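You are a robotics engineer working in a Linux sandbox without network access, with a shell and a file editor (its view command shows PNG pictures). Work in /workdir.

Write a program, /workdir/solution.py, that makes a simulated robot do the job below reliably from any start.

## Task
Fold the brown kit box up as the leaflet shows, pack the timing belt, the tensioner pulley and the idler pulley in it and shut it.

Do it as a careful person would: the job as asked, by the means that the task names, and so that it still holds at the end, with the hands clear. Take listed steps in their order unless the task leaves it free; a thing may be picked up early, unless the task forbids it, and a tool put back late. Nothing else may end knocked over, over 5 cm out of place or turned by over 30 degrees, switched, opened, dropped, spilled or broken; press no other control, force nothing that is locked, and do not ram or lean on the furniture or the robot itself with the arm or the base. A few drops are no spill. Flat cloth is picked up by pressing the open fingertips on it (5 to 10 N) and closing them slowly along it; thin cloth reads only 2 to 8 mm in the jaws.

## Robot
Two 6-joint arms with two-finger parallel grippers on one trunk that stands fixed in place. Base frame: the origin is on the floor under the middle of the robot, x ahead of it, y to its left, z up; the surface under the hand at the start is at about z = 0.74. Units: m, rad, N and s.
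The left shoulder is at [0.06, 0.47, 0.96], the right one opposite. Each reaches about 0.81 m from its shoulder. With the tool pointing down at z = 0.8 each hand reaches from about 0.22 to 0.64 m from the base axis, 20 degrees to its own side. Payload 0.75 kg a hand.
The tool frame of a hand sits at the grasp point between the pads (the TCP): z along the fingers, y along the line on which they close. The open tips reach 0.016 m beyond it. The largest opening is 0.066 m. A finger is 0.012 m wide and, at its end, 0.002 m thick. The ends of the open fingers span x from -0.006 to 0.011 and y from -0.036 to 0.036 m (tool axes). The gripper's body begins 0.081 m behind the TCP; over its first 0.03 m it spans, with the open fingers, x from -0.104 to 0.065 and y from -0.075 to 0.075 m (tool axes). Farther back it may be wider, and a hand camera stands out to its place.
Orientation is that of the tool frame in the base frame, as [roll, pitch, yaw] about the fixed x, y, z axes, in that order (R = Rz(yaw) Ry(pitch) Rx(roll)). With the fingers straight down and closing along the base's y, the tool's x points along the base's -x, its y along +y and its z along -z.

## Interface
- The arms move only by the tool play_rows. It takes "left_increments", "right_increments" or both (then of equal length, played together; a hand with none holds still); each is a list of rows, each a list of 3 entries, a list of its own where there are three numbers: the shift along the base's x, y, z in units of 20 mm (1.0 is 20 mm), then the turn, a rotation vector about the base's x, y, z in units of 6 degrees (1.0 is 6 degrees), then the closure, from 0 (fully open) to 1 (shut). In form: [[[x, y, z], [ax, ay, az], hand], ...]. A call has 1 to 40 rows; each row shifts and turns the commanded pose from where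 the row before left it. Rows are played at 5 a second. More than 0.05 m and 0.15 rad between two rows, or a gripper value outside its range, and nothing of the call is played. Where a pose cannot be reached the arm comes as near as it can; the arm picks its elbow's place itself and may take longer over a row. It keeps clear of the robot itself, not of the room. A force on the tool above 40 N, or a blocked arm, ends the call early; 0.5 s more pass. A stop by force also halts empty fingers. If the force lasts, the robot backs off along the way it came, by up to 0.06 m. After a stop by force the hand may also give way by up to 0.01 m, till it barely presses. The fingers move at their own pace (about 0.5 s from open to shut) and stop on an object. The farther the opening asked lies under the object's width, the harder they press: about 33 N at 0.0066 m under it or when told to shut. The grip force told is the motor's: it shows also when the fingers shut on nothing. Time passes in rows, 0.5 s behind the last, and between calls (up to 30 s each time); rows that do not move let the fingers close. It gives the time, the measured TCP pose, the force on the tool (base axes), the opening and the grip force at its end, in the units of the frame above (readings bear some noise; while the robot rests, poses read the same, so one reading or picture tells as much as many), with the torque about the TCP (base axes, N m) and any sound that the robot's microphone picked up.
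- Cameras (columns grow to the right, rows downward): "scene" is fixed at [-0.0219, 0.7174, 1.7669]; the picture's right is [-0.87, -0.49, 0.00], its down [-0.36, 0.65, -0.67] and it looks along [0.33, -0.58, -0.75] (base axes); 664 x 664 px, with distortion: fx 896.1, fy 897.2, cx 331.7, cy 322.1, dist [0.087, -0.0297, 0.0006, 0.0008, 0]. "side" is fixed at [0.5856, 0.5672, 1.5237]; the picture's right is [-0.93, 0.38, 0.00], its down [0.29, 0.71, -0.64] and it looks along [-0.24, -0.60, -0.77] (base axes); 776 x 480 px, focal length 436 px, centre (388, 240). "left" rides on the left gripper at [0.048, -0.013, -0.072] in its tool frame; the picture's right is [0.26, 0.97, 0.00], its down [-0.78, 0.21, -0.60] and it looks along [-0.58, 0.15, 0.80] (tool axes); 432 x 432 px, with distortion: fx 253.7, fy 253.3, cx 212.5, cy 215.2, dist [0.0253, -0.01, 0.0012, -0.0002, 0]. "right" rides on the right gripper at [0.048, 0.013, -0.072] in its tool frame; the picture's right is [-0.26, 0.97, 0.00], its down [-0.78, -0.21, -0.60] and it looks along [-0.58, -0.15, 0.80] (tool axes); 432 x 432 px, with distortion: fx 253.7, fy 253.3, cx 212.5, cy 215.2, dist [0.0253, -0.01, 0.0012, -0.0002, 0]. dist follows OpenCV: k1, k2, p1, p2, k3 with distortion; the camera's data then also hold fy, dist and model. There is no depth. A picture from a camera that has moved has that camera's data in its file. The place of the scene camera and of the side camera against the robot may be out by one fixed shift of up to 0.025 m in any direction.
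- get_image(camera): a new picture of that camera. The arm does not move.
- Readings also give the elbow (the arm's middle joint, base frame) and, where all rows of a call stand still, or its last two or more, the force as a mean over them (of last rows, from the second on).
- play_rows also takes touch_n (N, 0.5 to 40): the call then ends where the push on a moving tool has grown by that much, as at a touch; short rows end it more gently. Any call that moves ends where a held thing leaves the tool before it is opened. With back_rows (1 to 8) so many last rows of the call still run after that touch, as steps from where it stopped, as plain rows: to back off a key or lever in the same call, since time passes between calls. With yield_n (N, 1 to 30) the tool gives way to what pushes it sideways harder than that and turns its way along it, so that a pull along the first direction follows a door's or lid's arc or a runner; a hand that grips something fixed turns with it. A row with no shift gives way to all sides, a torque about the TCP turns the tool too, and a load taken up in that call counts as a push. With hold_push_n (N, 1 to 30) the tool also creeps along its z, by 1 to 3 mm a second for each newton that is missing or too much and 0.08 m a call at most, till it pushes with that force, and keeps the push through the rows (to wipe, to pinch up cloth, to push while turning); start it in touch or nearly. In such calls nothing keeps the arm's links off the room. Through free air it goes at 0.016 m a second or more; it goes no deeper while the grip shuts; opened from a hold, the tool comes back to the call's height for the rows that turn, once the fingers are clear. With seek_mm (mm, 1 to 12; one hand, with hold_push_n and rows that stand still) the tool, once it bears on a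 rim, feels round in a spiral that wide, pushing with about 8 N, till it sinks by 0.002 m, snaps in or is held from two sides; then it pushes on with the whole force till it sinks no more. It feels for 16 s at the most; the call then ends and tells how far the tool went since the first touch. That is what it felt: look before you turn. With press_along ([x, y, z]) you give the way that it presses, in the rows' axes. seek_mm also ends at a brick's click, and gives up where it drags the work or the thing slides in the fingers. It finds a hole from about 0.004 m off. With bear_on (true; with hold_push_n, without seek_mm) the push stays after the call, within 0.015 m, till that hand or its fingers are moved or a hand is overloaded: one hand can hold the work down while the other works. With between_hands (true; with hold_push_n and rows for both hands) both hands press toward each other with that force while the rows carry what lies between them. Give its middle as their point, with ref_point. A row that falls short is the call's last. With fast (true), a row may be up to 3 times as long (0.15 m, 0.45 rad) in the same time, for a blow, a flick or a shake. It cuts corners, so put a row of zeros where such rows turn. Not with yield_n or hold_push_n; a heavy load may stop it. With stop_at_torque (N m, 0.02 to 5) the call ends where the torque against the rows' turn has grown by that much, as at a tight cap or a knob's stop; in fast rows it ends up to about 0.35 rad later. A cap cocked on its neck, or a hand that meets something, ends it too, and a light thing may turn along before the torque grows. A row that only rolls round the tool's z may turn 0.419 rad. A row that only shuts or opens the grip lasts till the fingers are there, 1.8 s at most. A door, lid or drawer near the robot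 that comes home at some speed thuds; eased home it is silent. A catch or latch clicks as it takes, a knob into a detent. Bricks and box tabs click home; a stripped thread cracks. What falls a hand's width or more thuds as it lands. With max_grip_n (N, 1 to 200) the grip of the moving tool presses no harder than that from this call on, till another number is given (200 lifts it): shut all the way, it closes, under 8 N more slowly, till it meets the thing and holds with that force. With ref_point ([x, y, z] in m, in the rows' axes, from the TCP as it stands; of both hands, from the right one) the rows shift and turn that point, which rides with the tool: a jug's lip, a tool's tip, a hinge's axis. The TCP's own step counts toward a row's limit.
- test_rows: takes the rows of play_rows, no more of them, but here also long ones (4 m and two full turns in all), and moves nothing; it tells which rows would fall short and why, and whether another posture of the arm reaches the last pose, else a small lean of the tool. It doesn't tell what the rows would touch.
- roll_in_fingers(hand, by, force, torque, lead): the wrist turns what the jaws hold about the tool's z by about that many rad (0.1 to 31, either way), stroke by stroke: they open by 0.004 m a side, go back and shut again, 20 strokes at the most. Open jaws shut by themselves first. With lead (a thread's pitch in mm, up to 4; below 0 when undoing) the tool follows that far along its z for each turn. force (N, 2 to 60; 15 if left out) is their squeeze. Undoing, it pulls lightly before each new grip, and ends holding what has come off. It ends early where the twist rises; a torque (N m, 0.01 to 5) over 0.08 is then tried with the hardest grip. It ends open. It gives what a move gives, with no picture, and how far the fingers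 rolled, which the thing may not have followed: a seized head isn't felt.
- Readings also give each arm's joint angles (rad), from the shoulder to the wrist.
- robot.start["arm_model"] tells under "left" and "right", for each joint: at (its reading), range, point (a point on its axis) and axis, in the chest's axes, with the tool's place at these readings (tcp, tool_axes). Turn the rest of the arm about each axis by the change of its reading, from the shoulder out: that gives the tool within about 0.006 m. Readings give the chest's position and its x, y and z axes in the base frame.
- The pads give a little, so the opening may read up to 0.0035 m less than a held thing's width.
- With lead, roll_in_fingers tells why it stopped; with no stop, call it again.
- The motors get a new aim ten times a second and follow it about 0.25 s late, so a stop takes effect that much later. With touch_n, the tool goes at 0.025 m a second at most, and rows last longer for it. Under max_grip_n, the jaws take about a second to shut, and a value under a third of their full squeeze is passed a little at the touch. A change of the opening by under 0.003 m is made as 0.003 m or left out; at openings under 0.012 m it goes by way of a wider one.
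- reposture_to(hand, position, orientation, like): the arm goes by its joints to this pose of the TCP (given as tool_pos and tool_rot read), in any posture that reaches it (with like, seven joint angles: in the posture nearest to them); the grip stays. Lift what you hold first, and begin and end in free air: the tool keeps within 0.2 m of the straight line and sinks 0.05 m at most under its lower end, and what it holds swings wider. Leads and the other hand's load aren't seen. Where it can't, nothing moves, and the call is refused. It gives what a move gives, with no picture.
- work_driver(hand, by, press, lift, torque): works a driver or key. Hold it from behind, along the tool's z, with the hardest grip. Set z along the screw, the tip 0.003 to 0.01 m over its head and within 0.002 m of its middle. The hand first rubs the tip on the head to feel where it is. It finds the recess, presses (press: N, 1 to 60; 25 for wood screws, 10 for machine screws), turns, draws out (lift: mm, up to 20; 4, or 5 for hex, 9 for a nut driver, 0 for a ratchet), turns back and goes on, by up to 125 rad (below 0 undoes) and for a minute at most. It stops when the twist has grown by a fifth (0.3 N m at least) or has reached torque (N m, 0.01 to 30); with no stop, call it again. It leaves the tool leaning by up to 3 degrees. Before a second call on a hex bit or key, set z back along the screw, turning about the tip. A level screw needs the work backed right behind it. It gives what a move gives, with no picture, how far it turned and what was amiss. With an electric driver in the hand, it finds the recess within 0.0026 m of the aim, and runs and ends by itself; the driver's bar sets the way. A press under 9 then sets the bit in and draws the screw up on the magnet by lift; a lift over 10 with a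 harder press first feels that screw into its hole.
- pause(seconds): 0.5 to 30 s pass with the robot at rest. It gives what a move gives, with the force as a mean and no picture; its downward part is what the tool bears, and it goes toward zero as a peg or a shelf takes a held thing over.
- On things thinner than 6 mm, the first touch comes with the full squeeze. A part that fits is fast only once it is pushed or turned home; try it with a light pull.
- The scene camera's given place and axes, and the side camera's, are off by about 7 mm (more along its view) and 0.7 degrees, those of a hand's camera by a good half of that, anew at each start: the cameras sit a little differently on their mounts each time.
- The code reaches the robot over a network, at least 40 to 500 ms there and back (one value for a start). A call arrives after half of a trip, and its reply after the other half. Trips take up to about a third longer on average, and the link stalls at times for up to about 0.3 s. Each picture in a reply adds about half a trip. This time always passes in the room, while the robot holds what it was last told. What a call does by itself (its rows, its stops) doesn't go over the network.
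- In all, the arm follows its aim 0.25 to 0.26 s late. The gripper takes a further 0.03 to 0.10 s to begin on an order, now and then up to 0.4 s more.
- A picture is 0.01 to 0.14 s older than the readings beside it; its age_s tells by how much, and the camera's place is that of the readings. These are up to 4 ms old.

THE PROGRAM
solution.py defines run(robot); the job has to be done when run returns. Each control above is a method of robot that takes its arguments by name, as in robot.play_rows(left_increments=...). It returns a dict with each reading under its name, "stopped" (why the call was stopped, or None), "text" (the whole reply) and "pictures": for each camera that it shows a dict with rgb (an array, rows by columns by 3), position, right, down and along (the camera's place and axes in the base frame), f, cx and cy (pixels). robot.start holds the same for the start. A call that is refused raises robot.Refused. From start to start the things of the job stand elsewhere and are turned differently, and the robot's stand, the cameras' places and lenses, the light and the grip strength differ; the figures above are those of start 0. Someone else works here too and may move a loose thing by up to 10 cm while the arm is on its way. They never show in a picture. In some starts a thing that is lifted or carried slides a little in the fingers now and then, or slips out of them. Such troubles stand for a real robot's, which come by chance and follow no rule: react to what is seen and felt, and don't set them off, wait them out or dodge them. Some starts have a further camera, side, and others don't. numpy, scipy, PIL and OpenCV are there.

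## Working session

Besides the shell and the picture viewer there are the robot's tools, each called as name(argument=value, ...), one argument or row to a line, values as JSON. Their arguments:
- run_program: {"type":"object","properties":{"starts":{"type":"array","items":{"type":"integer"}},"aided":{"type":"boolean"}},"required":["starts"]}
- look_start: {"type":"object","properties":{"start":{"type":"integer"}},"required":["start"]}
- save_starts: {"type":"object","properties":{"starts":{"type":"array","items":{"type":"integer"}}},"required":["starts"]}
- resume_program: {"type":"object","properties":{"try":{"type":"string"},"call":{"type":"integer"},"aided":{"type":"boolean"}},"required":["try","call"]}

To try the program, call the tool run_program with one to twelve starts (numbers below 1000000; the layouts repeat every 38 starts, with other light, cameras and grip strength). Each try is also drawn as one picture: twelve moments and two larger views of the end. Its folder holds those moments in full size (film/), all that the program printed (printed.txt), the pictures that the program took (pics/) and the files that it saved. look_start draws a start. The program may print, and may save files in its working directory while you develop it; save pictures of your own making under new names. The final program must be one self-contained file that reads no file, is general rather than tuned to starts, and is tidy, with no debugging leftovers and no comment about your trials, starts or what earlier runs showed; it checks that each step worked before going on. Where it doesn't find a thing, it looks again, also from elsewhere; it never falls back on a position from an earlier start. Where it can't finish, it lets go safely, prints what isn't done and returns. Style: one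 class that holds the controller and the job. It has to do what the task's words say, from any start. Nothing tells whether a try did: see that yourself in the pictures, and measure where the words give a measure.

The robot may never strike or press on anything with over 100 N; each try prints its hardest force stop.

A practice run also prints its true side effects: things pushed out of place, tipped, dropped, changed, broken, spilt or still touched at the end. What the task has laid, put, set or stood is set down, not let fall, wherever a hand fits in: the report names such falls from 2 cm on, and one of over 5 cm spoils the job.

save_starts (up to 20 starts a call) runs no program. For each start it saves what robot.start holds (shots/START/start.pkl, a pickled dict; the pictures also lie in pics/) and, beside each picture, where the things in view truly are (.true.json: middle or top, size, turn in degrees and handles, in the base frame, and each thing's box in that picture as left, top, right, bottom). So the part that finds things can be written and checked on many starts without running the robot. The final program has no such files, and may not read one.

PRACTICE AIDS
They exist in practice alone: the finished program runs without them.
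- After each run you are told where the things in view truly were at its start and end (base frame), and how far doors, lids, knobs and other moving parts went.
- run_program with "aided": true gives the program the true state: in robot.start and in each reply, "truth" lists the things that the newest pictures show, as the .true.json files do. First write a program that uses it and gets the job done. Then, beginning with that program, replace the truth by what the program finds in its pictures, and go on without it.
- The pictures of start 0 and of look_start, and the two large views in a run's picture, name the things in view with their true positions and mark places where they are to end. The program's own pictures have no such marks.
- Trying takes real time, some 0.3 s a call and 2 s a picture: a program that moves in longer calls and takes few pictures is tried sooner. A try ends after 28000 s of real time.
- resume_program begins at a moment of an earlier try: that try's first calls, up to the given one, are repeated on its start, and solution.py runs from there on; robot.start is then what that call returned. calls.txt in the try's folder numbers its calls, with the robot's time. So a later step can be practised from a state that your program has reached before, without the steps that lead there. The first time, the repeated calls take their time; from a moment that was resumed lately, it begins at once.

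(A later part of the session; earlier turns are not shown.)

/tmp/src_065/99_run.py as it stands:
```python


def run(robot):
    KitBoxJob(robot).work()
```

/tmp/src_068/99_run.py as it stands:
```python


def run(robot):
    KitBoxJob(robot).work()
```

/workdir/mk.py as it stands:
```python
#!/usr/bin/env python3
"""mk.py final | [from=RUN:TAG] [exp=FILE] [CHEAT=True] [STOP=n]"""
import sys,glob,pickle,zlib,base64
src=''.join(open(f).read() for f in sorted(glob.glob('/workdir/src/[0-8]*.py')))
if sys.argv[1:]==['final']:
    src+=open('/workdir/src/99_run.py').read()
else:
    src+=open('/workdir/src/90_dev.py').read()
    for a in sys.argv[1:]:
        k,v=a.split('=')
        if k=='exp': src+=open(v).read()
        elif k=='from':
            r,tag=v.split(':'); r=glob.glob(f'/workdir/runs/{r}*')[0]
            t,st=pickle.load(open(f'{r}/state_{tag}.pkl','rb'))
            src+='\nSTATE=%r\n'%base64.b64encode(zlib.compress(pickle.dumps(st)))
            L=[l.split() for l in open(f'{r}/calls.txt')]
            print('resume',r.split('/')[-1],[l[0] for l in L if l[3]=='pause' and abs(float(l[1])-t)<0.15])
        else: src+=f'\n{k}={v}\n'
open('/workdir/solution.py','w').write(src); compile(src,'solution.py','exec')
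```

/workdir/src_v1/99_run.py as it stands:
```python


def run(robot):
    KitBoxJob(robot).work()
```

```bash
cd /workdir && cat src/40_fold.py
```

```text
    # ------------------------------------------------------------ sides and ears

    def bench_pose(self):
        """Where the blank is folded: in front of the robot, its front toward one hand and its lid toward the other."""
        return self.posed(0.422, -0.08, 0)

    def packing_pose(self):
        return self.posed(0.40, 0.01, -2)

    def posed(self, x, y, degrees):
        """A pose of the box, given as for a box whose front is on the robot's right."""
        yaw = np.radians(degrees) if self.sense > 0 else np.pi - np.radians(degrees)
        return np.array([x, self.sense * y, self.box[2] + (yaw - self.box[2] + np.pi) % (2 * np.pi) - np.pi])

    def slide_blank(self, gain):
        """Drags the flat blank to its place with both hands' fingertips, which slip and so go gain times as far."""
        spots = {self.front: np.array([0, -100, CARD + 1]), self.back: np.array([30, 190, CARD + 1])}
        start, end = self.box, self.bench_pose()

        def pose(hand, up=0, force=0, drag=0):
            place = self.world(spots[hand])
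            way = self.world(spots[hand], end) - self.world(spots[hand], start)
            pose = self.at(spots[hand] + up * W, self.reaching(hand, place, 8))
            return pose._replace(push=drag * way / (np.linalg.norm(way) + 0.005) - force * UP)

        for hand in HANDS:
            self.approach(hand, 0, pose(hand, 70), pose(hand, 12))
        ways = {hand: [pose(hand, 3), pose(hand, 0, 4), pose(hand, 0, 9)] for hand in HANDS}
        for self.box in blend([start, start + gain * (end - start)], 14):
            for hand in HANDS:
                ways[hand].append(pose(hand, 0, 9, 9))
        self.play({hand: way + [way[-1], pose(hand, 0, 7), pose(hand, 0, 3), pose(hand, 4), pose(hand, 30)]
                   for hand, way in ways.items()})
        self.box = end

    def swung(self, panel, angle):
        """The way out along a panel from its crease, and its inner face's normal, at a fold angle."""
        R = self.placements({panel: angle})[panel][0]
        return R @ PANELS[panel][2], R[:, 2]

    def pick_up_ear(self, k):
        """Presses a fingertip against a flat front ear's edge and raises it by friction, about its crease."""
        hand, R, edge = self.front, self.stance(-U, 6 + 6 * k, 5), np.array([118.0 * k, -148.9, 0])

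        def tip():
            u, v, w = self.fingertip(hand, -V)
            return np.array([np.clip(u, edge[0] - 3, edge[0] + 3), v, w])

        self.pin(self.back, (5, 60), 20, (20, -42))
        self.approach(hand, OPENING, *[self.at(edge - 5 * V + w * W, R, -V) for w in (85, 10)])
        self.move(hand, self.at(edge - 5 * V + 3 * W, R, -V), self.at(edge - 5 * V, R, -V, -4 * W))
        start = tip()
        for ease in np.linspace(0, 1, 6):
            if (tip() - start) @ V < 2:
                self.move(hand, *[self.at(start + 1.5 * ease * (W + V), R, -V, 7 * V - 3 * (1 - ease) * W)] * 2)
        for push in (8, 9, 10):
            self.move(hand, *[self.at(tip(), R, -V, push * V - 3 * W)] * 2)
        crease = tip() + 60.7 * V
        rays = [s * W - c * V for c, s in map(cos_sin, range(0, 61, 5))]
        self.move(hand, *[self.at(crease + 60.7 * ray, R, -V, -9 * ray) for ray in rays],
                  self.at(crease + 60.7 * rays[-1], R, -V, -3 * rays[-1]), self.at(crease + 68.7 * rays[-1], R, -V))
        self.folds["front ear", k] = 27

    def lift_side(self, k):
        """Grips the raised front ear, and with it lifts the side far enough for a finger to get behind that."""
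        hand, (ray, normal) = self.front, self.swung(("front ear", k), 50)
        R = self.rotation(normal, -14 if k == NEAR else -6) @ self.stance(-U, 0, 40)
        spot = np.array([131 * k, -88.2, CARD / 2]) + 16 * ray
        self.pin(self.back, (5, 60), 20, (20, -42))
        self.approach(hand, OPENING, self.at((131 * k, -175, 70), R, -V), self.at((131 * k, -166, 12), R, -V))
        self.move(hand, self.at((131 * k, -156, 6), R, -V), self.at((131 * k, -120, 7), R, -V),
                  self.at(spot - 5 * normal, R, -V),
                  *[self.at(spot - 5 * normal, R, -V, gap=gap) for gap in (0.055, 0.044, 0.033, 0.022, 0.013)],
                  *[self.at(spot, R, gap=0)] * 4)
        if self.opening(hand) < 0.0008:
            raise Trouble("the jaws missed the ear")
        way = [self.at(spot, R).turned(self.rotation(V, -k * a), self.world((96.5 * k, 0, CARD / 2)))
               for a in range(5, 51, 5)]
        self.move(hand, *way)
        self.wait(4)
        self.move(hand, *way[:3:-1])
        self.release_card(hand, way[4], 0.06)
        self.folds.update({("side", k): 25, ("front ear", k): 27})

    def sweep_way(self, k, R, angles, force):
        """Poses in which the outer fingertip bears on a side near its edge, at these fold angles."""
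        side, out = ("side", k), k * U
        down = unit(R[:, 2] @ self.box_axes(self.box[2]) * [1, 0, 1])
        pad = k * np.cross(V, down)
        way = []
        for angle in angles:
            ray, normal = self.swung(side, angle)
            edge = self.on(side, (144.7 * k, -60, 0), {side: angle})
            if down @ normal < 0:
                way.append(self.at(edge + down * np.clip((3 - edge[2]) / down[2], 0, 12), R, out, force * pad))
            else:
                way.append(self.at(edge - 9 * ray, R, out, force * normal))
        return way

    def sweep_side(self, k):
        """Pushes a lifted side up and far over, so that it springs back to upright.  Half way, the other finger
        twists the front ear outward, which would else prop the side up."""
        hand, side, out = self.front, ("side", k), k * U
        R = self.stance(-V, 15, 3) if k == NEAR else self.stance(V, -8, 25)
        self.pin(self.back, (5, 60), 20, (20, -42))
        self.approach(hand, OPENING, *[self.at((151.7 * k, -60, w), R, out) for w in (85, 5)])
        spot = self.on(side, (135.7 * k, -60, 0), {side: 88})
        twist = [self.at(spot + 6 * cos_sin(a)[1] * out, turn(R[:, 2] * np.radians(-k * self.sense * a)) @ R,
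                         out + V, -5 * out) for a in np.linspace(0, 83 - 3 * k, 14)]
        self.move(hand, *self.sweep_way(k, R, (20, 24), 1), *self.sweep_way(k, R, (28, 32, 36), 3),
                  *self.sweep_way(k, R, range(40, 91, 5), 5))
        self.move(hand, *twist)
        self.move(hand, *twist[::-2], twist[0], *self.sweep_way(k, R, range(95, 121, 5), 5),
                  *self.sweep_way(k, R, range(125, 151, 5), 6), *self.sweep_way(k, R, np.linspace(154, 168, 5), 7))
        self.wait(10)
        self.move(hand, *self.sweep_way(k, R, np.linspace(168, 75, 8), 0))
        self.folds.update({side: 88, ("front ear", k): -20, ("back ear", k): -20})

    def turn_ear(self, k):
        """Grips a front ear from above and turns it in."""
        hand, ear, side = self.front, ("front ear", k), ("side", k)

        def pose(angle, slope=85, up=0):
            folds = {ear: angle, side: slope}
            Q = self.placements(folds)[ear][0]
            return self.at(self.on(ear, ((125 + up) * k, -124.2, CARD / 2), folds), self.axes(-k * Q @ V, -k * Q @ U))

        start, slope = max(self.folds[ear], -20), np.clip(self.folds[side], 82, 92)
        self.pin(self.back, (-10, 62), 12, (12, -40))
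        self.approach(hand, OPENING, pose(start, slope, 60), pose(start, slope, 28))
        self.move(hand, pose(start, slope), step=0.012)
        self.grip_card(hand, pose(start, slope))
        self.move(hand, *map(pose, np.linspace(start, 140, 24)))
        self.wait(6)
        self.move(hand, *map(pose, np.linspace(140, 80, 9)))
        self.release_card(hand, pose(80), 0.05)
        self.folds.update({ear: 82, side: 85})

    def sweep_ear(self, k):
        """Pushes a back ear in with the shut fingers."""
        hand, ear = self.back, ("back ear", k)
        R = self.reaching(hand, self.world((110 * k, 85, 0)), 15)

        def pose(angle):
            return self.at(self.on(ear, (142 * k, 130.2, -10), {ear: angle}), R).drawn_back(-0.018)

        start = min(self.folds[ear], -5) - 30
        self.rise(hand, 95)
        self.pin(self.front, (-10, -62), 12, (5, 35))
        self.approach(hand, 0, pose(start).shifted(0.055 * UP), pose(start))
        self.move(hand, *map(pose, np.linspace(start, 148, 21)))
        self.wait(6)
        self.move(hand, *map(pose, np.linspace(148, 65, 7)))
        self.folds[ear] = 84

    # ----------------------------------------------------------------- front wall

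    def roll_pose(self, wall, over, u=0):
        """The inner finger behind the inner wall's edge; the front wall is at an angle, the rest so far over."""
        top = np.interp(over, (0, 25, 110), (0, 13, 96))
        folds, total = {"front wall": wall, "wall top": top, "inner wall": over - top}, wall + over
        spot = self.on("inner wall", (u, np.interp(total, (40, 80, 188, 228), (-182, -178, -180, -190)), 0), folds)
        spot[1] -= np.interp(over, (60, 120), (2, 0))
        lean = np.interp(total, (90, 180, 215, 240), (40, 35, 18, 2))
        gap = np.clip((spot[1] + 93.1 + np.interp(over, (0, 30, 90, 115), (0, 7, 6, 0))) * MM / cos_sin(lean)[0],
                      0, OPENING)
        push = self.placements(folds)["inner wall"][0][:, 2] * np.interp(total, (30, 90, 120), (1, 2.5, 5))
        if over < 90:
            gap = max(gap, np.interp(wall, (42, 88), (0, 0.05)))
        return self.at(spot, self.stance(-U, 0, lean), V, push * W if over > 90 else push, gap)

    def lift_front(self):
        """One hand tips the box by its near side, the other slips under the front wall and starts its crease."""
        front, back, u = self.front, self.back, -78
        R, hold = self.stance(-U, 0, 40), self.at((-96.5, 10, 26), self.stance(V, 0, -25))
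        self.approach(front, 0, self.at((u, -215, 85), R), self.at((u, -215, 9), R))
        self.approach(back, 0.04, hold.shifted(0.07 * UP), hold.shifted(0.03 * UP))
        self.move(back, hold)
        self.set_grip(back, 0)
        if self.opening(back) < 0.0008:
            raise Trouble("the jaws missed the side")
        self.move(back, hold.shifted(0.028 * UP), step=0.008)
        self.move(front, self.at((u, -178, 6), R), step=0.012)
        self.move(back, hold, hold._replace(push=-12 * UP), step=0.008)
        self.move(front, *[self.roll_pose(a, 0, u) for a in range(15, 56, 5)])
        self.wait(2)
        self.move(front, *[self.roll_pose(a, 0, u) for a in range(45, 10, -8)], self.at((u, -215, 20), R))
        self.move(back, hold, hold._replace(gap=0.01), hold._replace(gap=0.03))
        self.folds["front wall"] = 16

    def roll_front(self):
        """Raises the front wall, rolls the inner wall over the ears, and presses its tabs into their slots."""
        hand, R, leant = self.front, self.stance(-U), self.stance(-U, 0, 40)
        self.pin(self.back, (15, 55), 20, (12, -30))
        if self.folds["wall top"] + self.folds["inner wall"] < 50:
            self.approach(hand, 0, *[self.at((0, -210, w), leant) for w in (85, 13)])
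            self.move(hand, *[self.roll_pose(wall, 0) for wall in range(15, 86, 5)])
            self.move(hand, *[self.roll_pose(88, over) for over in range(0, 127, 9)])
        else:
            # Creases that are soft already don't carry the front wall up, so the outer finger has to.
            start = self.at((0, -152, 4), leant, -V)
            self.approach(hand, OPENING, start.drawn_back(0.11), start.drawn_back(0.05))
            self.move(hand, start, *[self.at(self.on("front wall", (0, -127, 0), {"front wall": wall}),
                                             leant, -V, wall / 13 * V) for wall in range(15, 94, 6)], step=0.012)
            self.move(hand, self.roll_pose(88, 126)._replace(push=self.heading(6 * V - 4 * W)), step=0.004)
        self.move(hand, *[self.roll_pose(88, over) for over in (134, 143, 152)])
        self.move(hand, self.at((0, -93.1, 8), R, -V, gap=0.03), self.at((0, -93.1, 7), R, -V, -2 * W, 0.03))
        self.seat_tabs()

    def seat_tabs(self):
        """Pinches the rolled wall low down, which brings its tabs over their slots, and pushes harder and harder
        till both have clicked in.  Tabs that jam on the floor on their way come free when the tool rocks."""
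        hand, R = self.front, self.stance(-U)
        self.move(hand, *[self.at((0, -93.1 + max(gap * 500, 4.8), 7), R, gap=gap)
                          for gap in (0.024, 0.018, 0.012, 0, 0) for _ in range(3)])
        for lean in (8, 11, 14, 14):
            if self.opening(hand) > 0.011:
                self.move(hand, *[self.at((0, -88.3, 7), self.stance(-U, 0, a))
                                  for a in blend([0, lean, lean, 0, 0], 3)])
        force, pinched = 4, self.opening(hand) <= 0.011
        for _ in range(14):
            if pinched and self.clicks < 2:
                felt = np.linalg.norm(self.reading[hand + "_contact_force"])
                force = min(force + np.clip((35 - felt) / 1.8, 0, 4), 38)
                self.move(hand, *[self.at((0, -88.3, 7.5 - force / 8), R, push=-force * W)] * 3)
        self.move(hand, *[self.at((0, -88.3, self.fingertip(hand)[2]), R, gap=gap) for gap in (0, 0, 0.024, 0.024)],
                  *[self.at((0, -88.3, w), R, gap=OPENING) for w in (12, 18, 24)])
        self.folds.update(ROLLED if pinched else {"front wall": 50, "wall top": 56, "inner wall": 54})

    def lock_front(self):
        """Rolls the front wall, or takes it anew if it stands rolled but its tabs aren't home."""
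        if not self.is_rolled():
            return self.roll_front()
        self.approach(self.front, 0.03, self.rim_pose(up=75), self.rim_pose(up=40))
        self.move(self.front, self.rim_pose(up=-13), step=0.012)
        self.seat_tabs()

    def rim_pose(self, tilt=0.0, push=0.0, up=0.0):
        """The grip from above on the rolled front wall, with the box tipped forward by so many degrees."""
        pose = self.at((0, -88.3, 20 + up), self.stance(-U), push=-push * W)
        return pose.turned(self.rotation(U, tilt), self.world((0, -93.1, 0)))

    def take_rim(self):
        hand = self.front
        self.approach(hand, 0.04, self.rim_pose(up=75), self.rim_pose(up=40))
        self.move(hand, self.rim_pose(), step=0.015)
        self.set_grip(hand, 0)
        if self.opening(hand) < 0.005:
            raise Trouble("the jaws missed the front wall")

    def leave_rim(self):
        self.move(self.front, *[self.rim_pose()._replace(gap=gap) for gap in (0, 0, 0.024, 0.024)])

    def carry_box(self, to, push):
        """Takes the box by its front wall to a pose, and holds it down there."""
        self.take_rim()
        way = [self.rim_pose(2, up=3)]
        for self.box in blend([self.box, to], 10):
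            way.append(self.rim_pose(2, up=3))
        self.move(self.front, *way, self.rim_pose(), self.rim_pose(0, push / 2), self.rim_pose(0, push))

    def shift_box(self, to):
        self.carry_box(to, 0)
        self.leave_rim()

    # ------------------------------------------------------- back wall, wings and flap

    def wing_pose(self, k, angle, folds=None, slant=30, radius=29):
        """The jaws on a wing at an angle, so far from its crease; they come from the lid's end and slant inward."""
        wing, (c, s) = ("wing", k), cos_sin(slant)
        folds = {**(folds or {}), wing: angle}
        Q = self.placements(folds)[wing][0]
        return self.at(self.on(wing, ((92 + radius) * k, 276, CARD / 2), folds),
                       self.axes(Q @ (s * V - k * c * U), Q @ (-c * V - k * s * U)))

    def raise_back(self):
        """Tips the box forward so that the lid is in the air, grips that by a wing and raises the back wall with it."""
        front, back, tilt = self.front, self.back, 35
        start, end = self.box, self.posed(0.41, 0.0, 16)

        def pose(wall, lid, tilt=0):
            return self.wing_pose(NEAR, 0, {"base": tilt, "back wall": wall, "lid": lid})

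        self.box = end
        grip = pose(self.folds["back wall"] - 1, self.folds["lid"] - 1, tilt)
        self.box = start
        self.approach(back, OPENING, grip.drawn_back(0.11))
        self.take_rim()
        way = [self.rim_pose(t, up=t / 3) for t in (4, 8, 12)]
        for self.box, t in zip(blend([start, end], 10), blend([12, tilt], 10)):
            way.append(self.rim_pose(t, up=4))
        self.move(front, *way, self.rim_pose(tilt))
        try:
            self.move(back, grip.drawn_back(0.035))
            self.learn(back)
            self.move(back, grip, step=0.015)
            self.grip_card(back, grip)
        except Trouble:
            self.move(back, grip._replace(gap=OPENING), grip.drawn_back(0.11))
            self.move(front, *[self.rim_pose(t) for t in blend([tilt, 0], 10)])
            raise
        shares = np.linspace(0, 1, 12)
        self.play({front: [self.rim_pose(tilt * (1 - t), 8 * t * t) for t in shares],
                   back: [pose(40 * t, 18 * t, tilt * (1 - t)) for t in shares]})
        self.move(back, *[pose(wall, 18) for wall in np.linspace(44, 93, 13)])
        self.wait(6)
        self.move(back, *[pose(*angles) for angles in blend([(93, 18), (44, 6)], 10)])
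        self.release_card(back, pose(44, 6), 0.07)
        self.leave_rim()
        self.folds.update({"back wall": 41, "lid": 6})

    def turn_wing(self, k):
        """Grips a wing and turns it in as far as the finger between it and the lid allows."""
        hand, start = self.back, self.folds["wing", k]
        self.carry_box(self.posed(0.41, 0.0, 16), 8)
        grip = self.wing_pose(k, start)
        self.approach(hand, OPENING, grip.drawn_back(0.075).shifted(0.05 * UP), grip.drawn_back(0.075),
                      grip.drawn_back(0.035))
        self.move(hand, grip, step=0.015)
        self.grip_card(hand, grip)
        self.move(hand, *[self.wing_pose(k, angle) for angle in np.linspace(start, 138, 22)])
        self.wait(6)
        self.move(hand, *[self.wing_pose(k, angle) for angle in np.linspace(138, 83, 9)])
        self.release_card(hand, self.wing_pose(k, 83), 0.07)
        self.leave_rim()
        self.folds["wing", k] = 80

    def pinch_wing(self, k):
        """Squeezes a wing and the lid together like pliers, so that the wing springs back to square."""
        hand = self.back

        def pose(angle):
            half = (180 - angle) / 2
            (c, s), depth = cos_sin(half), np.interp(angle, (95, 120, 145, 160), (34, 39, 52, 56))
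            pose = self.wing_pose(k, -half, slant=35, radius=4.3 - depth * c)
            return pose._replace(gap=((depth + min(depth, 40)) * s + CARD * c) * MM)

        self.carry_box(self.posed(0.41, 0.0, 16) if k == FAR else self.posed(0.42, 0.0, -8), 24)
        wide = pose(95)._replace(gap=OPENING)
        outside = [wide.drawn_back(0.07).shifted(0.05 * UP), wide.drawn_back(0.07)]
        self.approach(hand, OPENING, *outside, wide.drawn_back(0.045))
        self.move(hand, wide, step=0.012)
        self.move(hand, *[pose(a) for a in (90, 100, 110, 120, 128, 136, 144, 150, 156, 162, 162) for _ in range(2)])
        self.wait(5)
        self.move(hand, *map(pose, (150, 135, 120, 108, 95)), wide, *outside[::-1])
        self.leave_rim()
        self.folds["wing", k] = 92

    def bend_flap(self):
        """Grips the flap and bends it in; its spring is what holds the lid shut later."""
        hand, start = self.back, [self.folds[name] for name in ("back wall", "lid", "flap")]

        def pose(wall, lid, flap):
            folds = {"back wall": wall, "lid": lid, "flap": flap}
            return self.at(self.on("flap", (0, 330, CARD / 2), folds),
                           self.axes(-U, -self.placements(folds)["flap"][0] @ V))

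        self.carry_box(self.packing_pose(), 8)
        grip = pose(*start)
        self.approach(hand, OPENING, grip.drawn_back(0.06), grip.drawn_back(0.04))
        self.move(hand, grip, step=0.015)
        self.grip_card(hand, grip)
        self.move(hand, *[pose(*angles) for angles in blend([start, (38, 0, 115)], 24)])
        self.wait(4)
        self.move(hand, *[pose(*angles) for angles in blend([(38, 0, 115), (44, 0, 68)], 8)])
        self.release_card(hand, pose(44, 0, 68), 0.05)
        self.leave_rim()
        self.folds.update({"back wall": 38, "lid": 7, "flap": 64})

    # ------------------------------------------------------------------- shutting

    def hinge_pose(self, wall, lid, distance, push=0):
        """The upper finger on the lid, so far from its crease; when near that, the lower one is on the back wall."""
        lean = np.interp(lid, (0, 50, 70, 90), (-54, -49.5, -32, -14))
        spot = self.on("lid", (0, 139.6 + distance, 0), {"back wall": wall, "lid": lid})
        return self.at(spot, self.stance(-U, 0, lean), -V, -push * V, OPENING)

    def lid_pose(self, lid, push=3):
        """The fingers across the hinge: they hold the back wall upright and the lid at an angle."""
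        return self.hinge_pose(90, lid, np.interp(lid, (50, 70, 90), (55.3, 58.5, 62.6)), push)

    def felt_lid(self):
        """The lid's angle, as the finger on it tells."""
        _, v, w = self.fingertip(self.back, -V)
        return np.degrees(np.arctan2(91.6 - v, w - 49.5))

    def bring_lid_over(self):
        """Pushes the back wall upright before the lid comes down, lest the wings land on the back ears.  A lid that
        is still stiff serves as the lever; once it is creased, the push has to go on the wall itself."""
        front, back, R, along = self.front, self.back, self.stance(-U, 0, 50), self.heading(V)
        if self.folds["lid"] < 25:
            keys = ((22, 0, 160, 0), (40, 5, 155, 0), (55, 15, 140, 0), (68, 22, 110, 0), (78, 30, 70, 3),
                    (88, 45, 55, 3), (90, 52, 55.5, 3))
            way = [self.hinge_pose(*key) for key in (keys[0], *blend(keys, 5))]
        else:
            keys = ((self.folds["back wall"] - 15, 0, 0), (70, 3, 0), (90, 4, 0), (90, 2, 0.03), (90, 3, OPENING))
            way = [self.at(self.on("back wall", (0, 134, 0), {"back wall": wall}), self.stance(-U, 0, -54),
                           V, -push * V, gap) for wall, push, gap in (keys[0], *blend(keys, 6))]
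        self.approach(front, 0, self.at((0, -120, 100), R), self.at((0, -105, 32), R))
        self.move(front, self.at((0, -95, 32), R))
        self.approach(back, way[0].gap, way[0].shifted(0.09 * along + 0.13 * UP), way[0].shifted(0.09 * along), way[0])
        self.move(back, *way, *map(self.lid_pose, (54, 56, 58, 60)))
        self.move(front, self.at((0, -140, 32), R))

    def tuck_flap(self, lower):
        """Holds the flap in with one finger, so many mm lower than usual, while the other hand brings the lid
        down; tells whether the flap went behind the front wall."""
        front, back, along = self.front, self.back, self.heading(V)

        def pose(lid, flap, push):
            distance = np.interp(flap, (55, 106), (26, np.interp(lid, (70, 78), (29, 25)))) + lower
            spot = self.on("flap", (0, 312.6 + distance, -1), {"back wall": 90, "lid": lid, "flap": flap})
            return self.at(spot, self.stance(-U, 0, 50), push=push * V)

        self.move(back, *map(self.lid_pose, (63, 66)))
        for start in range(68, 77, 2):
            self.move(back, self.lid_pose(start))
            if self.felt_lid() > 64:
                break
        else:
            raise Trouble("the wings don't go in")
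        lid = min(self.felt_lid() + 1, 80)
        self.move(front, *[pose(lid, 60, 0).shifted(-d * along) for d in (0.04, 0.015)])
        self.learn(front)
        keys = blend(((55, 0), (80, 2), (95, 4), (106, 5)), 4)
        self.move_both(**{front: [pose(lid, *key) for key in keys],
                          back: [self.lid_pose(start, 3 + push) for _, push in keys]})
        for aim in range(start + 2, 97, 2):
            if self.felt_lid() < 80:
                lid = min(self.felt_lid() + 3, 80)
                self.move_both(**{front: [pose(lid, min(142 - lid / 2, 106), 5)], back: [self.lid_pose(aim, 7)]})
        went = self.felt_lid() > 79
        self.move(front, pose(lid, 102, 0).shifted(0.004 * UP - (0.015 if went else 0.04) * along))
        return went

    def press_lid(self):
        """Presses the lid down level; tells whether it went, or the flap stands on the front wall."""
        hand, along = self.front, self.heading(V)

        def pose(lid, up=0, push=0):
            spot = self.on("lid", (0, 292.6, -up), {"back wall": 90, "lid": lid})
            return self.at(spot, self.stance(-U, 0, 25), push=-push * W)

        aside = pose(80, 15).shifted(-0.05 * along)
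        self.move(hand, aside, pose(80, 12), *[pose(lid, 0, 3) for lid in (81, 83, 85)])
        if self.fingertip(hand)[2] > 72:
            self.move(hand, pose(80, 15), aside.shifted(-0.03 * along))
            return False
        self.move(hand, pose(87, 0, 4), pose(89, 0, 4))
        for push in (4, 6, 9, 13):
            self.move(hand, pose(90, 0, push), pose(90, 0, push))
            if self.fingertip(hand)[2] < 51.5:
                break
        self.wait(15)
        self.move(self.back, self.lid_pose(82, 0).shifted(0.03 * (along + UP)))
        self.move(hand, pose(90, 20), step=0.005)
        self.wait(10)
        return True

    def shut_lid(self):
        """The leaflet's step 8: the lid comes down with its wings and flap inside the walls."""
        if not self.is_at(self.packing_pose(), 3) and self.folds["back wall"] + self.folds["lid"] < 112:
            self.shift_box(self.packing_pose())
            self.rise(self.front)
        self.bring_lid_over()
        self.folds.update({"back wall": 48, "lid": 47})
        for lower in (0, 2):
            if self.tuck_flap(lower) and self.press_lid():
                self.folds.update({"back wall": 88, "lid": 92, "flap": 87})
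                return
        raise Trouble("the flap doesn't go in")
```

```bash
cd /workdir && ./mk.py final && wc -l solution.py && awk 'length>120' solution.py | head && diff final_v1.py solution.py; cp solution.py final_v2.py; rm -rf src_v2; cp -r src src_v2; python3 -m pyflakes solution.py 2>/dev/null | head; grep -n -i "truth\|open(\|pickle\|imwrite\|savez" solution.py
```

```text
1593 solution.py
1251,1252c1251,1253
<     def tuck_flap(self):
<         """Holds the flap in with one finger while the other hand lowers the lid, till the flap is behind the wall."""
---
>     def tuck_flap(self, lower):
>         """Holds the flap in with one finger, so many mm lower than usual, while the other hand brings the lid
>         down; tells whether the flap went behind the front wall."""
1256c1257,1258
<             spot = self.on("flap", (0, 337.6, -1), {"back wall": 90, "lid": lid, "flap": flap})
---
>             distance = np.interp(flap, (55, 106), (26, np.interp(lid, (70, 78), (29, 25)))) + lower
>             spot = self.on("flap", (0, 312.6 + distance, -1), {"back wall": 90, "lid": lid, "flap": flap})
1259,1261c1261,1266
<         self.move(back, *map(self.lid_pose, (63, 66, 69, 72, 74)))
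<         lid = min(self.felt_lid() + 1, 80)
<         if lid < 63:
---
>         self.move(back, *map(self.lid_pose, (63, 66)))
>         for start in range(68, 77, 2):
>             self.move(back, self.lid_pose(start))
>             if self.felt_lid() > 64:
>                 break
>         else:
1262a1268
>         lid = min(self.felt_lid() + 1, 80)
1267,1268c1273,1274
<                           back: [self.lid_pose(74, 3 + push) for _, push in keys]})
<         for aim in range(76, 97, 2):
---
>                           back: [self.lid_pose(start, 3 + push) for _, push in keys]})
>         for aim in range(start + 2, 97, 2):
1272c1278,1280
<         self.move(front, pose(lid, 102, 0).shifted(0.002 * UP - 0.015 * along))
---
>         went = self.felt_lid() > 79
>         self.move(front, pose(lid, 102, 0).shifted(0.004 * UP - (0.015 if went else 0.04) * along))
>         return went
1300c1308
<         if not self.is_at(self.packing_pose(), 3) and self.folds["back wall"] + self.folds["lid"] < 105:
---
>         if not self.is_at(self.packing_pose(), 3) and self.folds["back wall"] + self.folds["lid"] < 112:
1305,1307c1313,1314
<         for _ in range(3):
<             self.tuck_flap()
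<             if self.press_lid():
---
>         for lower in (0, 2):
>             if self.tuck_flap(lower) and self.press_lid():
1568c1575
<         self.achieve("shut the lid", self.is_shut, self.shut_lid, watch=("back wall", "lid", "flap"))
---
>         self.achieve("shut the lid", self.is_shut, self.shut_lid, watch=("back wall", "lid", "flap"), tries=4)
```

run_program(
  starts=[1012,1013,1014,1015,1016,1017,1018,1019,1020,1021,1022,1023],
  aided=false,
)

```text
start 1012: the program ran to its end; ended at 1232 s after 610 calls; force stops 0; side effects: none; picture: runs/098_start1012/film.png
truly, at the start (base frame, m): brown kit box middle [0.414, -0.063, 0.741], turned 4.0 degrees; timing belt middle [0.396, 0.461, 0.751], turned -39.0 degrees; brown kit box inside top [0.414, -0.061, 0.743], turned 4.0 degrees; tensioner pulley middle [0.549, -0.358, 0.751], turned 178.0 degrees; idler pulley middle [0.418, -0.332, 0.751], turned -115.0 degrees; brown kit box inner wall middle [0.426, -0.232, 0.741], turned to 0.0 degrees (shut 90.0, open 0.0); brown kit box wall top middle [0.424, -0.205, 0.741], turned to -0.0 degrees (shut 90.0, open 0.0); brown kit box front wall middle [0.422, -0.178, 0.741], turned to -0.0 degrees (shut 90.0, open 0.0); brown kit box left back ear middle [0.286, 0.044, 0.741], turned to 0.0 degrees (shut 90.0, open 0.0); brown kit box left lid wing middle [0.287, 0.158, 0.741], turned to 0.0 degrees (shut 90.0, open 0.0); brown kit box left front ear middle [0.302, -0.188, 0.741], turned to -0.0 degrees (shut 90.0, open 0.0); brown kit box right front ear middle [0.543, -0.171, 0.741], turned to -0.0 degrees (shut 90.0, open 0.0); brown kit box back wall middle [0.406, 0.053, 0.741], turned to -0.0 degrees (shut 90.0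, open 0.0); brown kit box lid middle [0.398, 0.163, 0.741], turned to 0.0 degrees (shut 90.0, open 0.0); brown kit box left side middle [0.294, -0.071, 0.741], turned to 0.0 degrees (shut 90.0, open 0.0); brown kit box lid flap middle [0.39, 0.269, 0.741], turned to 0.0 degrees (shut 90.0, open 0.0)
truly, at the end (base frame, m): brown kit box wall top middle [0.398, -0.084, 0.79], turned to 80.9 degrees (shut 90.0, open 0.0); brown kit box front wall middle [0.397, -0.087, 0.766], turned to 89.5 degrees (shut 90.0, open 0.0); brown kit box inner wall middle [0.398, -0.08, 0.767], turned to 98.1 degrees (shut 90.0, open 0.0); brown kit box lid flap middle [0.398, -0.076, 0.768], turned to 89.6 degrees (shut 90.0, open 0.0); brown kit box lid middle [0.402, 0.01, 0.788], turned to 90.6 degrees (shut 90.0, open 0.0); brown kit box left lid wing middle [0.311, 0.011, 0.77], turned to 93.4 degrees (shut 90.0, open 0.0); brown kit box left side middle [0.305, 0.009, 0.766], turned to 89.8 degrees (shut 90.0, open 0.0); brown kit box right lid wing middle [0.495, 0.002, 0.77], turned to 87.7 degrees (shut 90.0, open 0.0); brown kit box right side middle [0.499, 0.0, 0.766], turned to 89.2 degrees (shut 90.0, open 0.0); brown kit box back wall middle [0.406, 0.096, 0.766], turned to 90.0 degrees (shut 90.0, open 0.0); box leaflet middle [0.74, 0.085, 0.873], turned -91.0 degrees
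truly, parts that move: brown kit box inner wall turns from 90 (shut) to 0 (open) degrees: 0 at the start, 0 to 109.2 on the way, 98.1 at the end; brown kit box wall top turns from 90 (shut) to 0 (open) degrees: -0 at the start, -0 to 98.3 on the way, 80.9 at the end; brown kit box front wall turns from 90 (shut) to 0 (open) degrees: -0 at the start, -0 to 90.6 on the way, 89.5 at the end; brown kit box left back ear turns from 90 (shut) to 0 (open) degrees: 0 at the start, -74.2 to 143.1 on the way, 89.6 at the end; brown kit box left lid wing turns from 90 (shut) to 0 (open) degrees: 0 at the start, -0.1 to 157.9 on the way, 93.4 at the end; brown kit box left front ear turns from 90 (shut) to 0 (open) degrees: -0 at the start, -74.2 to 139.6 on the way, 89.6 at the end; brown kit box right front ear turns from 90 (shut) to 0 (open) degrees: -0 at the start, -22.3 to 139.3 on the way, 89.6 at the end; brown kit box back wall turns from 90 (shut) to 0 (open) degrees: -0 at the start, -0.6 to 90.5 on the way, 90 at the end
Trouble on the way to clear the bench: the idler pulley isn't in the jaws.
Trouble on the way to pack the tensioner pulley: the tensioner pulley isn't in the jaws.
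Trouble on the way to pack the idler pulley: the idler pulley is no longer where it was.
The box is folded, packed and shut.

start 1013: the program ran to its end; ended at 1310 s after 538 calls; force stops 0; side effects: none; picture: runs/098_start1013/film.png
truly, at the start (base frame, m): brown kit box middle [0.472, -0.012, 0.741], turned 12.0 degrees; timing belt middle [0.543, 0.419, 0.751], turned 147.0 degrees; brown kit box inside top [0.471, -0.01, 0.743], turned 12.0 degrees; tensioner pulley middle [0.418, -0.326, 0.751], turned 89.0 degrees; idler pulley middle [0.653, -0.174, 0.751], turned 88.0 degrees; brown kit box left front ear middle [0.379, -0.152, 0.741], turned to -0.0 degrees (shut 90.0, open 0.0); brown kit box front wall middle [0.496, -0.125, 0.741], turned to -0.0 degrees (shut 90.0, open 0.0); brown kit box left side middle [0.354, -0.037, 0.741], turned to 0.0 degrees (shut 90.0, open 0.0); brown kit box wall top middle [0.502, -0.151, 0.741], turned to -0.0 degrees (shut 90.0, open 0.0); brown kit box inner wall middle [0.508, -0.178, 0.741], turned to 0.0 degrees (shut 90.0, open 0.0); brown kit box left lid wing middle [0.314, 0.189, 0.741], turned to 0.0 degrees (shut 90.0, open 0.0); brown kit box left back ear middle [0.329, 0.075, 0.741], turned to 0.0 degrees (shut 90.0, open 0.0); brown kit box lid middle [0.423, 0.209, 0.741], turned to 0.0 degrees (shut 90.0, open 0.0); brown kit box back wall middle [0.447, 0.102, 0.741], turned to -0.0 degrees (shut 90.0, open 0.0); brown kit box right front ear middle [0.614, -0.1, 0.741], turned to -0.0 degrees (shut 90.0, open 0.0); brown kit box right side middle [0.589, 0.014, 0.741], turned to 0.0 degrees (shut 90.0, open 0.0)
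truly, at the end (base frame, m): brown kit box wall top middle [0.394, -0.082, 0.79], turned to 82.5 degrees (shut 90.0, open 0.0); brown kit box front wall middle [0.394, -0.085, 0.766], turned to 89.5 degrees (shut 90.0, open 0.0); brown kit box inner wall middle [0.395, -0.078, 0.767], turned to 96.6 degrees (shut 90.0, open 0.0); brown kit box lid middle [0.399, 0.012, 0.787], turned to 91.8 degrees (shut 90.0, open 0.0); brown kit box left lid wing middle [0.307, 0.013, 0.768], turned to 90.1 degrees (shut 90.0, open 0.0); brown kit box left side middle [0.302, 0.011, 0.766], turned to 90.1 degrees (shut 90.0, open 0.0); brown kit box right lid wing middle [0.491, 0.005, 0.768], turned to 89.3 degrees (shut 90.0, open 0.0); brown kit box right side middle [0.495, 0.002, 0.766], turned to 89.3 degrees (shut 90.0, open 0.0); brown kit box back wall middle [0.403, 0.098, 0.766], turned to 89.9 degrees (shut 90.0, open 0.0)
truly, parts that move: brown kit box left front ear turns from 90 (shut) to 0 (open) degrees: -0 at the start, -76.8 to 139.6 on the way, 89.6 at the end; brown kit box front wall turns from 90 (shut) to 0 (open) degrees: -0 at the start, -0 to 90.5 on the way, 89.5 at the end; brown kit box left side turns from 90 (shut) to 0 (open) degrees: 0 at the start, 0 to 160.2 on the way, 90.1 at the end; brown kit box wall top turns from 90 (shut) to 0 (open) degrees: -0 at the start, -0 to 98.4 on the way, 82.5 at the end; brown kit box inner wall turns from 90 (shut) to 0 (open) degrees: 0 at the start, 0 to 109.2 on the way, 96.6 at the end; brown kit box left lid wing turns from 90 (shut) to 0 (open) degrees: 0 at the start, -0.2 to 159 on the way, 90.1 at the end; brown kit box left back ear turns from 90 (shut) to 0 (open) degrees: 0 at the start,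 -76.7 to 144.3 on the way, 89.6 at the end; brown kit box lid turns from 90 (shut) to 0 (open) degrees: 0 at the start, -1.1 to 91.8 on the way, 91.8 at the end
Trouble on the way to pack the tensioner pulley: the tensioner pulley is no longer where it was.
The box is folded, packed and shut.

start 1014: the program ran to its end; ended at 1127 s after 502 calls; force stops 0; side effects: none; picture: runs/098_start1014/film.png
truly, at the start (base frame, m): brown kit box middle [0.443, -0.057, 0.741], turned 10.0 degrees; timing belt middle [0.543, 0.422, 0.751], turned 149.0 degrees; brown kit box inside top [0.443, -0.056, 0.743], turned 10.0 degrees; tensioner pulley middle [0.447, -0.324, 0.751], turned -60.0 degrees; idler pulley middle [0.483, -0.472, 0.751], turned 79.0 degrees; brown kit box left back ear middle [0.305, 0.035, 0.741], turned to 0.0 degrees (shut 90.0, open 0.0); brown kit box back wall middle [0.423, 0.057, 0.741], turned to -0.0 degrees (shut 90.0, open 0.0); brown kit box left lid wing middle [0.294, 0.15, 0.741], turned to 0.0 degrees (shut 90.0, open 0.0); brown kit box lid middle [0.404, 0.166, 0.741], turned to 0.0 degrees (shut 90.0, open 0.0); brown kit box left side middle [0.324, -0.078, 0.741], turned to 0.0 degrees (shut 90.0, open 0.0); brown kit box left front ear middle [0.345, -0.194, 0.741], turned to -0.0 degrees (shut 90.0, open 0.0); brown kit box right back ear middle [0.542, 0.077, 0.741], turned to 0.0 degrees (shut 90.0, open 0.0); brown kit box right lid wing middle [0.513, 0.188, 0.741], turned to 0.0 degrees (shut 90.0, open 0.0); brown kit box lid flap middle [0.386, 0.27, 0.741], turned to 0.0 degrees (shut 90.0, open 0.0); brown kit box inner wall middle [0.473, -0.225, 0.741], turned to 0.0 degrees (shut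 90.0, open 0.0); brown kit box wall top middle [0.468, -0.198, 0.741], turned to -0.0 degrees (shut 90.0, open 0.0)
truly, at the end (base frame, m): brown kit box wall top middle [0.395, -0.084, 0.79], turned to 81.8 degrees (shut 90.0, open 0.0); brown kit box front wall middle [0.395, -0.087, 0.766], turned to 89.5 degrees (shut 90.0, open 0.0); brown kit box inner wall middle [0.395, -0.08, 0.767], turned to 97.3 degrees (shut 90.0, open 0.0); brown kit box lid flap middle [0.395, -0.076, 0.766], turned to 88.8 degrees (shut 90.0, open 0.0); brown kit box lid middle [0.398, 0.01, 0.787], turned to 91.4 degrees (shut 90.0, open 0.0); brown kit box left lid wing middle [0.307, 0.01, 0.769], turned to 95.1 degrees (shut 90.0, open 0.0); brown kit box left side middle [0.301, 0.008, 0.766], turned to 90.3 degrees (shut 90.0, open 0.0); brown kit box right lid wing middle [0.49, 0.004, 0.769], turned to 88.5 degrees (shut 90.0, open 0.0); brown kit box right side middle [0.494, 0.002, 0.766], turned to 89.3 degrees (shut 90.0, open 0.0); brown kit box back wall middle [0.4, 0.096, 0.766], turned to 90.0 degrees (shut 90.0, open 0.0); box leaflet middle [0.763, 0.021, 0.873], turned -108.0 degrees
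truly, parts that move: brown kit box left back ear turns from 90 (shut) to 0 (open) degrees: 0 at the start, -77 to 146.6 on the way, 89.6 at the end; brown kit box back wall turns from 90 (shut) to 0 (open) degrees: -0 at the start, -0.9 to 90.5 on the way, 90 at the end; brown kit box left lid wing turns from 90 (shut) to 0 (open) degrees: 0 at the start, -0.8 to 160.7 on the way, 95.1 at the end; brown kit box lid turns from 90 (shut) to 0 (open) degrees: 0 at the start, -1.1 to 91.4 on the way, 91.4 at the end; brown kit box left side turns from 90 (shut) to 0 (open) degrees: 0 at the start, 0 to 160.3 on the way, 90.3 at the end; brown kit box left front ear turns from 90 (shut) to 0 (open) degrees: -0 at the start, -77 to 141.3 on the way, 89.6 at the end; brown kit box right back ear turns from 90 (shut) to 0 (open) degrees: 0 at the start, -14.1 to 151.2 on the way, 89.6 at the end; brown kit box right lid wing turns from 90 (shut) to 0 (open) degrees: 0 at the start, 0 to 149.1 on the way, 88.5 at the end
The box is folded, packed and shut.

start 1015: the program ran to its end; ended at 1106 s after 506 calls; force stops 0; side effects: none; picture: runs/098_start1015/film.png
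truly, at the start (base frame, m): brown kit box middle [0.428, -0.155, 0.741], turned 1.0 degrees; timing belt middle [0.475, 0.335, 0.751], turned 139.0 degrees; brown kit box inside top [0.428, -0.153, 0.743], turned 1.0 degrees; tensioner pulley middle [0.589, -0.551, 0.751], turned 10.0 degrees; idler pulley middle [0.48, -0.472, 0.751], turned 77.0 degrees; brown kit box left back ear middle [0.307, -0.041, 0.741], turned to 0.0 degrees (shut 90.0, open 0.0); brown kit box left lid wing middle [0.315, 0.073, 0.741], turned to 0.0 degrees (shut 90.0, open 0.0); brown kit box left front ear middle [0.309, -0.274, 0.741], turned to -0.0 degrees (shut 90.0, open 0.0); brown kit box inner wall middle [0.43, -0.325, 0.741], turned to 0.0 degrees (shut 90.0, open 0.0); brown kit box wall top middle [0.43, -0.298, 0.741], turned to -0.0 degrees (shut 90.0, open 0.0); brown kit box lid middle [0.426, 0.071, 0.741], turned to 0.0 degrees (shut 90.0, open 0.0); brown kit box back wall middle [0.427, -0.039, 0.741], turned to -0.0 degrees (shut 90.0, open 0.0); brown kit box front wall middle [0.429, -0.271, 0.741], turned to -0.0 degrees (shut 90.0, open 0.0); brown kit box left side middle [0.308, -0.156, 0.741], turned to 0.0 degrees (shut 90.0, open 0.0); brown kit box lid flap middle [0.425, 0.177, 0.741], turned to 0.0 degrees (shut 90.0, open 0.0); brown kit box right front ear middle [0.55, -0.271, 0.741], turned to -0.0 degrees (shut 90.0, open 0.0)
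truly, at the end (base frame, m): brown kit box wall top middle [0.395, -0.083, 0.79], turned to 80.9 degrees (shut 90.0, open 0.0); brown kit box front wall middle [0.395, -0.087, 0.766], turned to 89.5 degrees (shut 90.0, open 0.0); brown kit box inner wall middle [0.395, -0.08, 0.767], turned to 98.1 degrees (shut 90.0, open 0.0); brown kit box lid middle [0.399, 0.01, 0.787], turned to 91.6 degrees (shut 90.0, open 0.0); brown kit box left lid wing middle [0.308, 0.012, 0.768], turned to 92.0 degrees (shut 90.0, open 0.0); brown kit box left side middle [0.303, 0.01, 0.766], turned to 90.0 degrees (shut 90.0, open 0.0); brown kit box right lid wing middle [0.49, 0.003, 0.768], turned to 93.2 degrees (shut 90.0, open 0.0); brown kit box right side middle [0.496, 0.0, 0.766], turned to 89.3 degrees (shut 90.0, open 0.0); brown kit box back wall middle [0.404, 0.097, 0.766], turned to 90.0 degrees (shut 90.0, open 0.0); box leaflet middle [0.741, -0.056, 0.873], turned -91.0 degrees
truly, parts that move: brown kit box left back ear turns from 90 (shut) to 0 (open) degrees: 0 at the start, -76.6 to 146.3 on the way, 89.6 at the end; brown kit box left lid wing turns from 90 (shut) to 0 (open) degrees: 0 at the start, -0.2 to 160.2 on the way, 92 at the end; brown kit box left front ear turns from 90 (shut) to 0 (open) degrees: -0 at the start, -76.6 to 139.7 on the way, 89.6 at the end; brown kit box inner wall turns from 90 (shut) to 0 (open) degrees: 0 at the start, 0 to 109.1 on the way, 98.1 at the end; brown kit box wall top turns from 90 (shut) to 0 (open) degrees: -0 at the start, -0 to 97.2 on the way, 80.9 at the end; brown kit box lid turns from 90 (shut) to 0 (open) degrees: 0 at the start, -1.1 to 91.6 on the way, 91.6 at the end; brown kit box back wall turns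 from 90 (shut) to 0 (open) degrees: -0 at the start, -0.5 to 90.5 on the way, 90 at the end; brown kit box front wall turns from 90 (shut) to 0 (open) degrees: -0 at the start, -0 to 90.7 on the way, 89.5 at the end
The box is folded, packed and shut.

start 1016: the program ran to its end; ended at 1265 s after 498 calls; force stops 0; side effects: none; picture: runs/098_start1016/film.png
truly, at the start (base frame, m): brown kit box middle [0.451, 0.019, 0.741], turned 179.0 degrees; timing belt middle [0.513, 0.352, 0.751], turned 62.0 degrees; brown kit box inside top [0.451, 0.017, 0.743], turned 179.0 degrees; tensioner pulley middle [0.412, -0.47, 0.751], turned -178.0 degrees; idler pulley middle [0.532, -0.422, 0.751], turned 115.0 degrees; brown kit box lid flap middle [0.447, -0.313, 0.741], turned to 0.0 degrees (shut 90.0, open 0.0); brown kit box lid middle [0.448, -0.207, 0.741], turned to 0.0 degrees (shut 90.0, open 0.0); brown kit box right lid wing middle [0.338, -0.209, 0.741], turned to 0.0 degrees (shut 90.0, open 0.0); brown kit box left lid wing middle [0.559, -0.212, 0.741], turned to 0.0 degrees (shut 90.0, open 0.0); brown kit box right side middle [0.331, 0.021, 0.741], turned to 0.0 degrees (shut 90.0, open 0.0); brown kit box back wall middle [0.45, -0.097, 0.741], turned to -0.0 degrees (shut 90.0, open 0.0); brown kit box right front ear middle [0.332, 0.138, 0.741], turned to -0.0 degrees (shut 90.0, open 0.0); brown kit box front wall middle [0.453, 0.135, 0.741], turned to -0.0 degrees (shut 90.0, open 0.0); brown kit box right back ear middle [0.329, -0.095, 0.741], turned to 0.0 degrees (shut 90.0, open 0.0); brown kit box left back ear middle [0.57, -0.098, 0.741], turned to 0.0 degrees (shut 90.0, open 0.0); brown kit box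 wall top middle [0.453, 0.162, 0.741], turned to -0.0 degrees (shut 90.0, open 0.0)
truly, at the end (base frame, m): brown kit box wall top middle [0.392, 0.081, 0.79], turned to 83.0 degrees (shut 90.0, open 0.0); brown kit box front wall middle [0.392, 0.084, 0.766], turned to 89.4 degrees (shut 90.0, open 0.0); brown kit box inner wall middle [0.392, 0.077, 0.767], turned to 96.1 degrees (shut 90.0, open 0.0); brown kit box lid flap middle [0.392, 0.073, 0.765], turned to 87.4 degrees (shut 90.0, open 0.0); brown kit box lid middle [0.395, -0.014, 0.787], turned to 92.6 degrees (shut 90.0, open 0.0); brown kit box right lid wing middle [0.304, -0.014, 0.768], turned to 92.2 degrees (shut 90.0, open 0.0); brown kit box right side middle [0.299, -0.011, 0.766], turned to 90.2 degrees (shut 90.0, open 0.0); brown kit box left lid wing middle [0.487, -0.008, 0.768], turned to 91.3 degrees (shut 90.0, open 0.0); brown kit box left side middle [0.492, -0.004, 0.766], turned to 89.3 degrees (shut 90.0, open 0.0); brown kit box back wall middle [0.399, -0.1, 0.766], turned to 89.0 degrees (shut 90.0, open 0.0)
truly, parts that move: brown kit box lid flap turns from 90 (shut) to 0 (open) degrees: 0 at the start, -1.8 to 112 on the way, 87.4 at the end; brown kit box lid turns from 90 (shut) to 0 (open) degrees: 0 at the start, -1.1 to 92.6 on the way, 92.6 at the end; brown kit box right lid wing turns from 90 (shut) to 0 (open) degrees: 0 at the start, -0.3 to 161.3 on the way, 92.2 at the end; brown kit box left lid wing turns from 90 (shut) to 0 (open) degrees: 0 at the start, 0 to 153.8 on the way, 91.3 at the end; brown kit box right side turns from 90 (shut) to 0 (open) degrees: 0 at the start, 0 to 160.1 on the way, 90.2 at the end; brown kit box back wall turns from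 90 (shut) to 0 (open) degrees: -0 at the start, -0.7 to 90.6 on the way, 89 at the end; brown kit box right front ear turns from 90 (shut) to 0 (open) degrees: -0 at the start, -76.4 to 140.1 on the way, 89.6 at the end; brown kit box front wall turns from 90 (shut) to 0 (open) degrees: -0 at the start, -0 to 90.6 on the way, 89.4 at the end
The box is folded, packed and shut.

start 1017: the program ran to its end; ended at 1122 s after 534 calls; force stops 0; side effects: none; picture: runs/098_start1017/film.png
truly, at the start (base frame, m): brown kit box middle [0.407, 0.063, 0.741], turned -168.0 degrees; timing belt middle [0.453, 0.44, 0.751], turned -13.0 degrees; brown kit box inside top [0.407, 0.061, 0.743], turned -168.0 degrees; tensioner pulley middle [0.506, -0.424, 0.751], turned -118.0 degrees; idler pulley middle [0.373, -0.327, 0.751], turned -103.0 degrees; brown kit box right lid wing middle [0.346, -0.185, 0.741], turned to 0.0 degrees (shut 90.0, open 0.0); brown kit box lid middle [0.454, -0.158, 0.741], turned to 0.0 degrees (shut 90.0, open 0.0); brown kit box right front ear middle [0.264, 0.152, 0.741], turned to -0.0 degrees (shut 90.0, open 0.0); brown kit box front wall middle [0.382, 0.176, 0.741], turned to -0.0 degrees (shut 90.0, open 0.0); brown kit box wall top middle [0.376, 0.203, 0.741], turned to -0.0 degrees (shut 90.0, open 0.0); brown kit box lid flap middle [0.476, -0.262, 0.741], turned to 0.0 degrees (shut 90.0, open 0.0); brown kit box right back ear middle [0.313, -0.075, 0.741], turned to 0.0 degrees (shut 90.0, open 0.0); brown kit box inner wall middle [0.371, 0.229, 0.741], turned to 0.0 degrees (shut 90.0, open 0.0); brown kit box right side middle [0.289, 0.038, 0.741], turned to 0.0 degrees (shut 90.0,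 open 0.0); brown kit box back wall middle [0.431, -0.05, 0.741], turned to -0.0 degrees (shut 90.0, open 0.0); brown kit box left lid wing middle [0.563, -0.138, 0.741], turned to 0.0 degrees (shut 90.0, open 0.0)
truly, at the end (base frame, m): brown kit box wall top middle [0.397, 0.083, 0.79], turned to 81.8 degrees (shut 90.0, open 0.0); brown kit box front wall middle [0.397, 0.086, 0.766], turned to 89.5 degrees (shut 90.0, open 0.0); brown kit box inner wall middle [0.397, 0.079, 0.767], turned to 97.2 degrees (shut 90.0, open 0.0); brown kit box lid middle [0.402, -0.011, 0.787], turned to 92.1 degrees (shut 90.0, open 0.0); brown kit box right lid wing middle [0.31, -0.013, 0.768], turned to 91.7 degrees (shut 90.0, open 0.0); brown kit box right side middle [0.305, -0.011, 0.766], turned to 90.2 degrees (shut 90.0, open 0.0); brown kit box left lid wing middle [0.493, -0.004, 0.768], turned to 92.0 degrees (shut 90.0, open 0.0); brown kit box left side middle [0.498, -0.001, 0.766], turned to 89.3 degrees (shut 90.0, open 0.0); brown kit box back wall middle [0.406, -0.097, 0.766], turned to 89.7 degrees (shut 90.0, open 0.0); box leaflet middle [0.773, -0.02, 0.873], turned -88.0 degrees
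truly, parts that move: brown kit box right lid wing turns from 90 (shut) to 0 (open) degrees: 0 at the start, -0.2 to 160.7 on the way, 91.7 at the end; brown kit box lid turns from 90 (shut) to 0 (open) degrees: 0 at the start, -1.1 to 92.1 on the way, 92.1 at the end; brown kit box right front ear turns from 90 (shut) to 0 (open) degrees: -0 at the start, -75.9 to 139.3 on the way, 89.6 at the end; brown kit box front wall turns from 90 (shut) to 0 (open) degrees: -0 at the start, -0 to 90.6 on the way, 89.5 at the end; brown kit box wall top turns from 90 (shut) to 0 (open) degrees: -0 at the start, -0 to 97.9 on the way, 81.8 at the end; brown kit box lid flap turns from 90 (shut) to 0 (open) degrees: 0 at the start, -1.1 to 111.6 on the way, 88.1 at the end; brown kit box right back ear turns from 90 (shut) to 0 (open) degrees: 0 at the start, -75.9 to 145.6 on the way, 89.6 at the end; brown kit box inner wall turns from 90 (shut) to 0 (open) degrees: 0 at the start, 0 to 109.3 on the way, 97.2 at the end
Trouble on the way to clear the bench: the idler pulley isn't in the jaws.
The box is folded, packed and shut.

start 1018: the program ran to its end; ended at 1226 s after 548 calls; force stops 0; side effects: none; picture: runs/098_start1018/film.png
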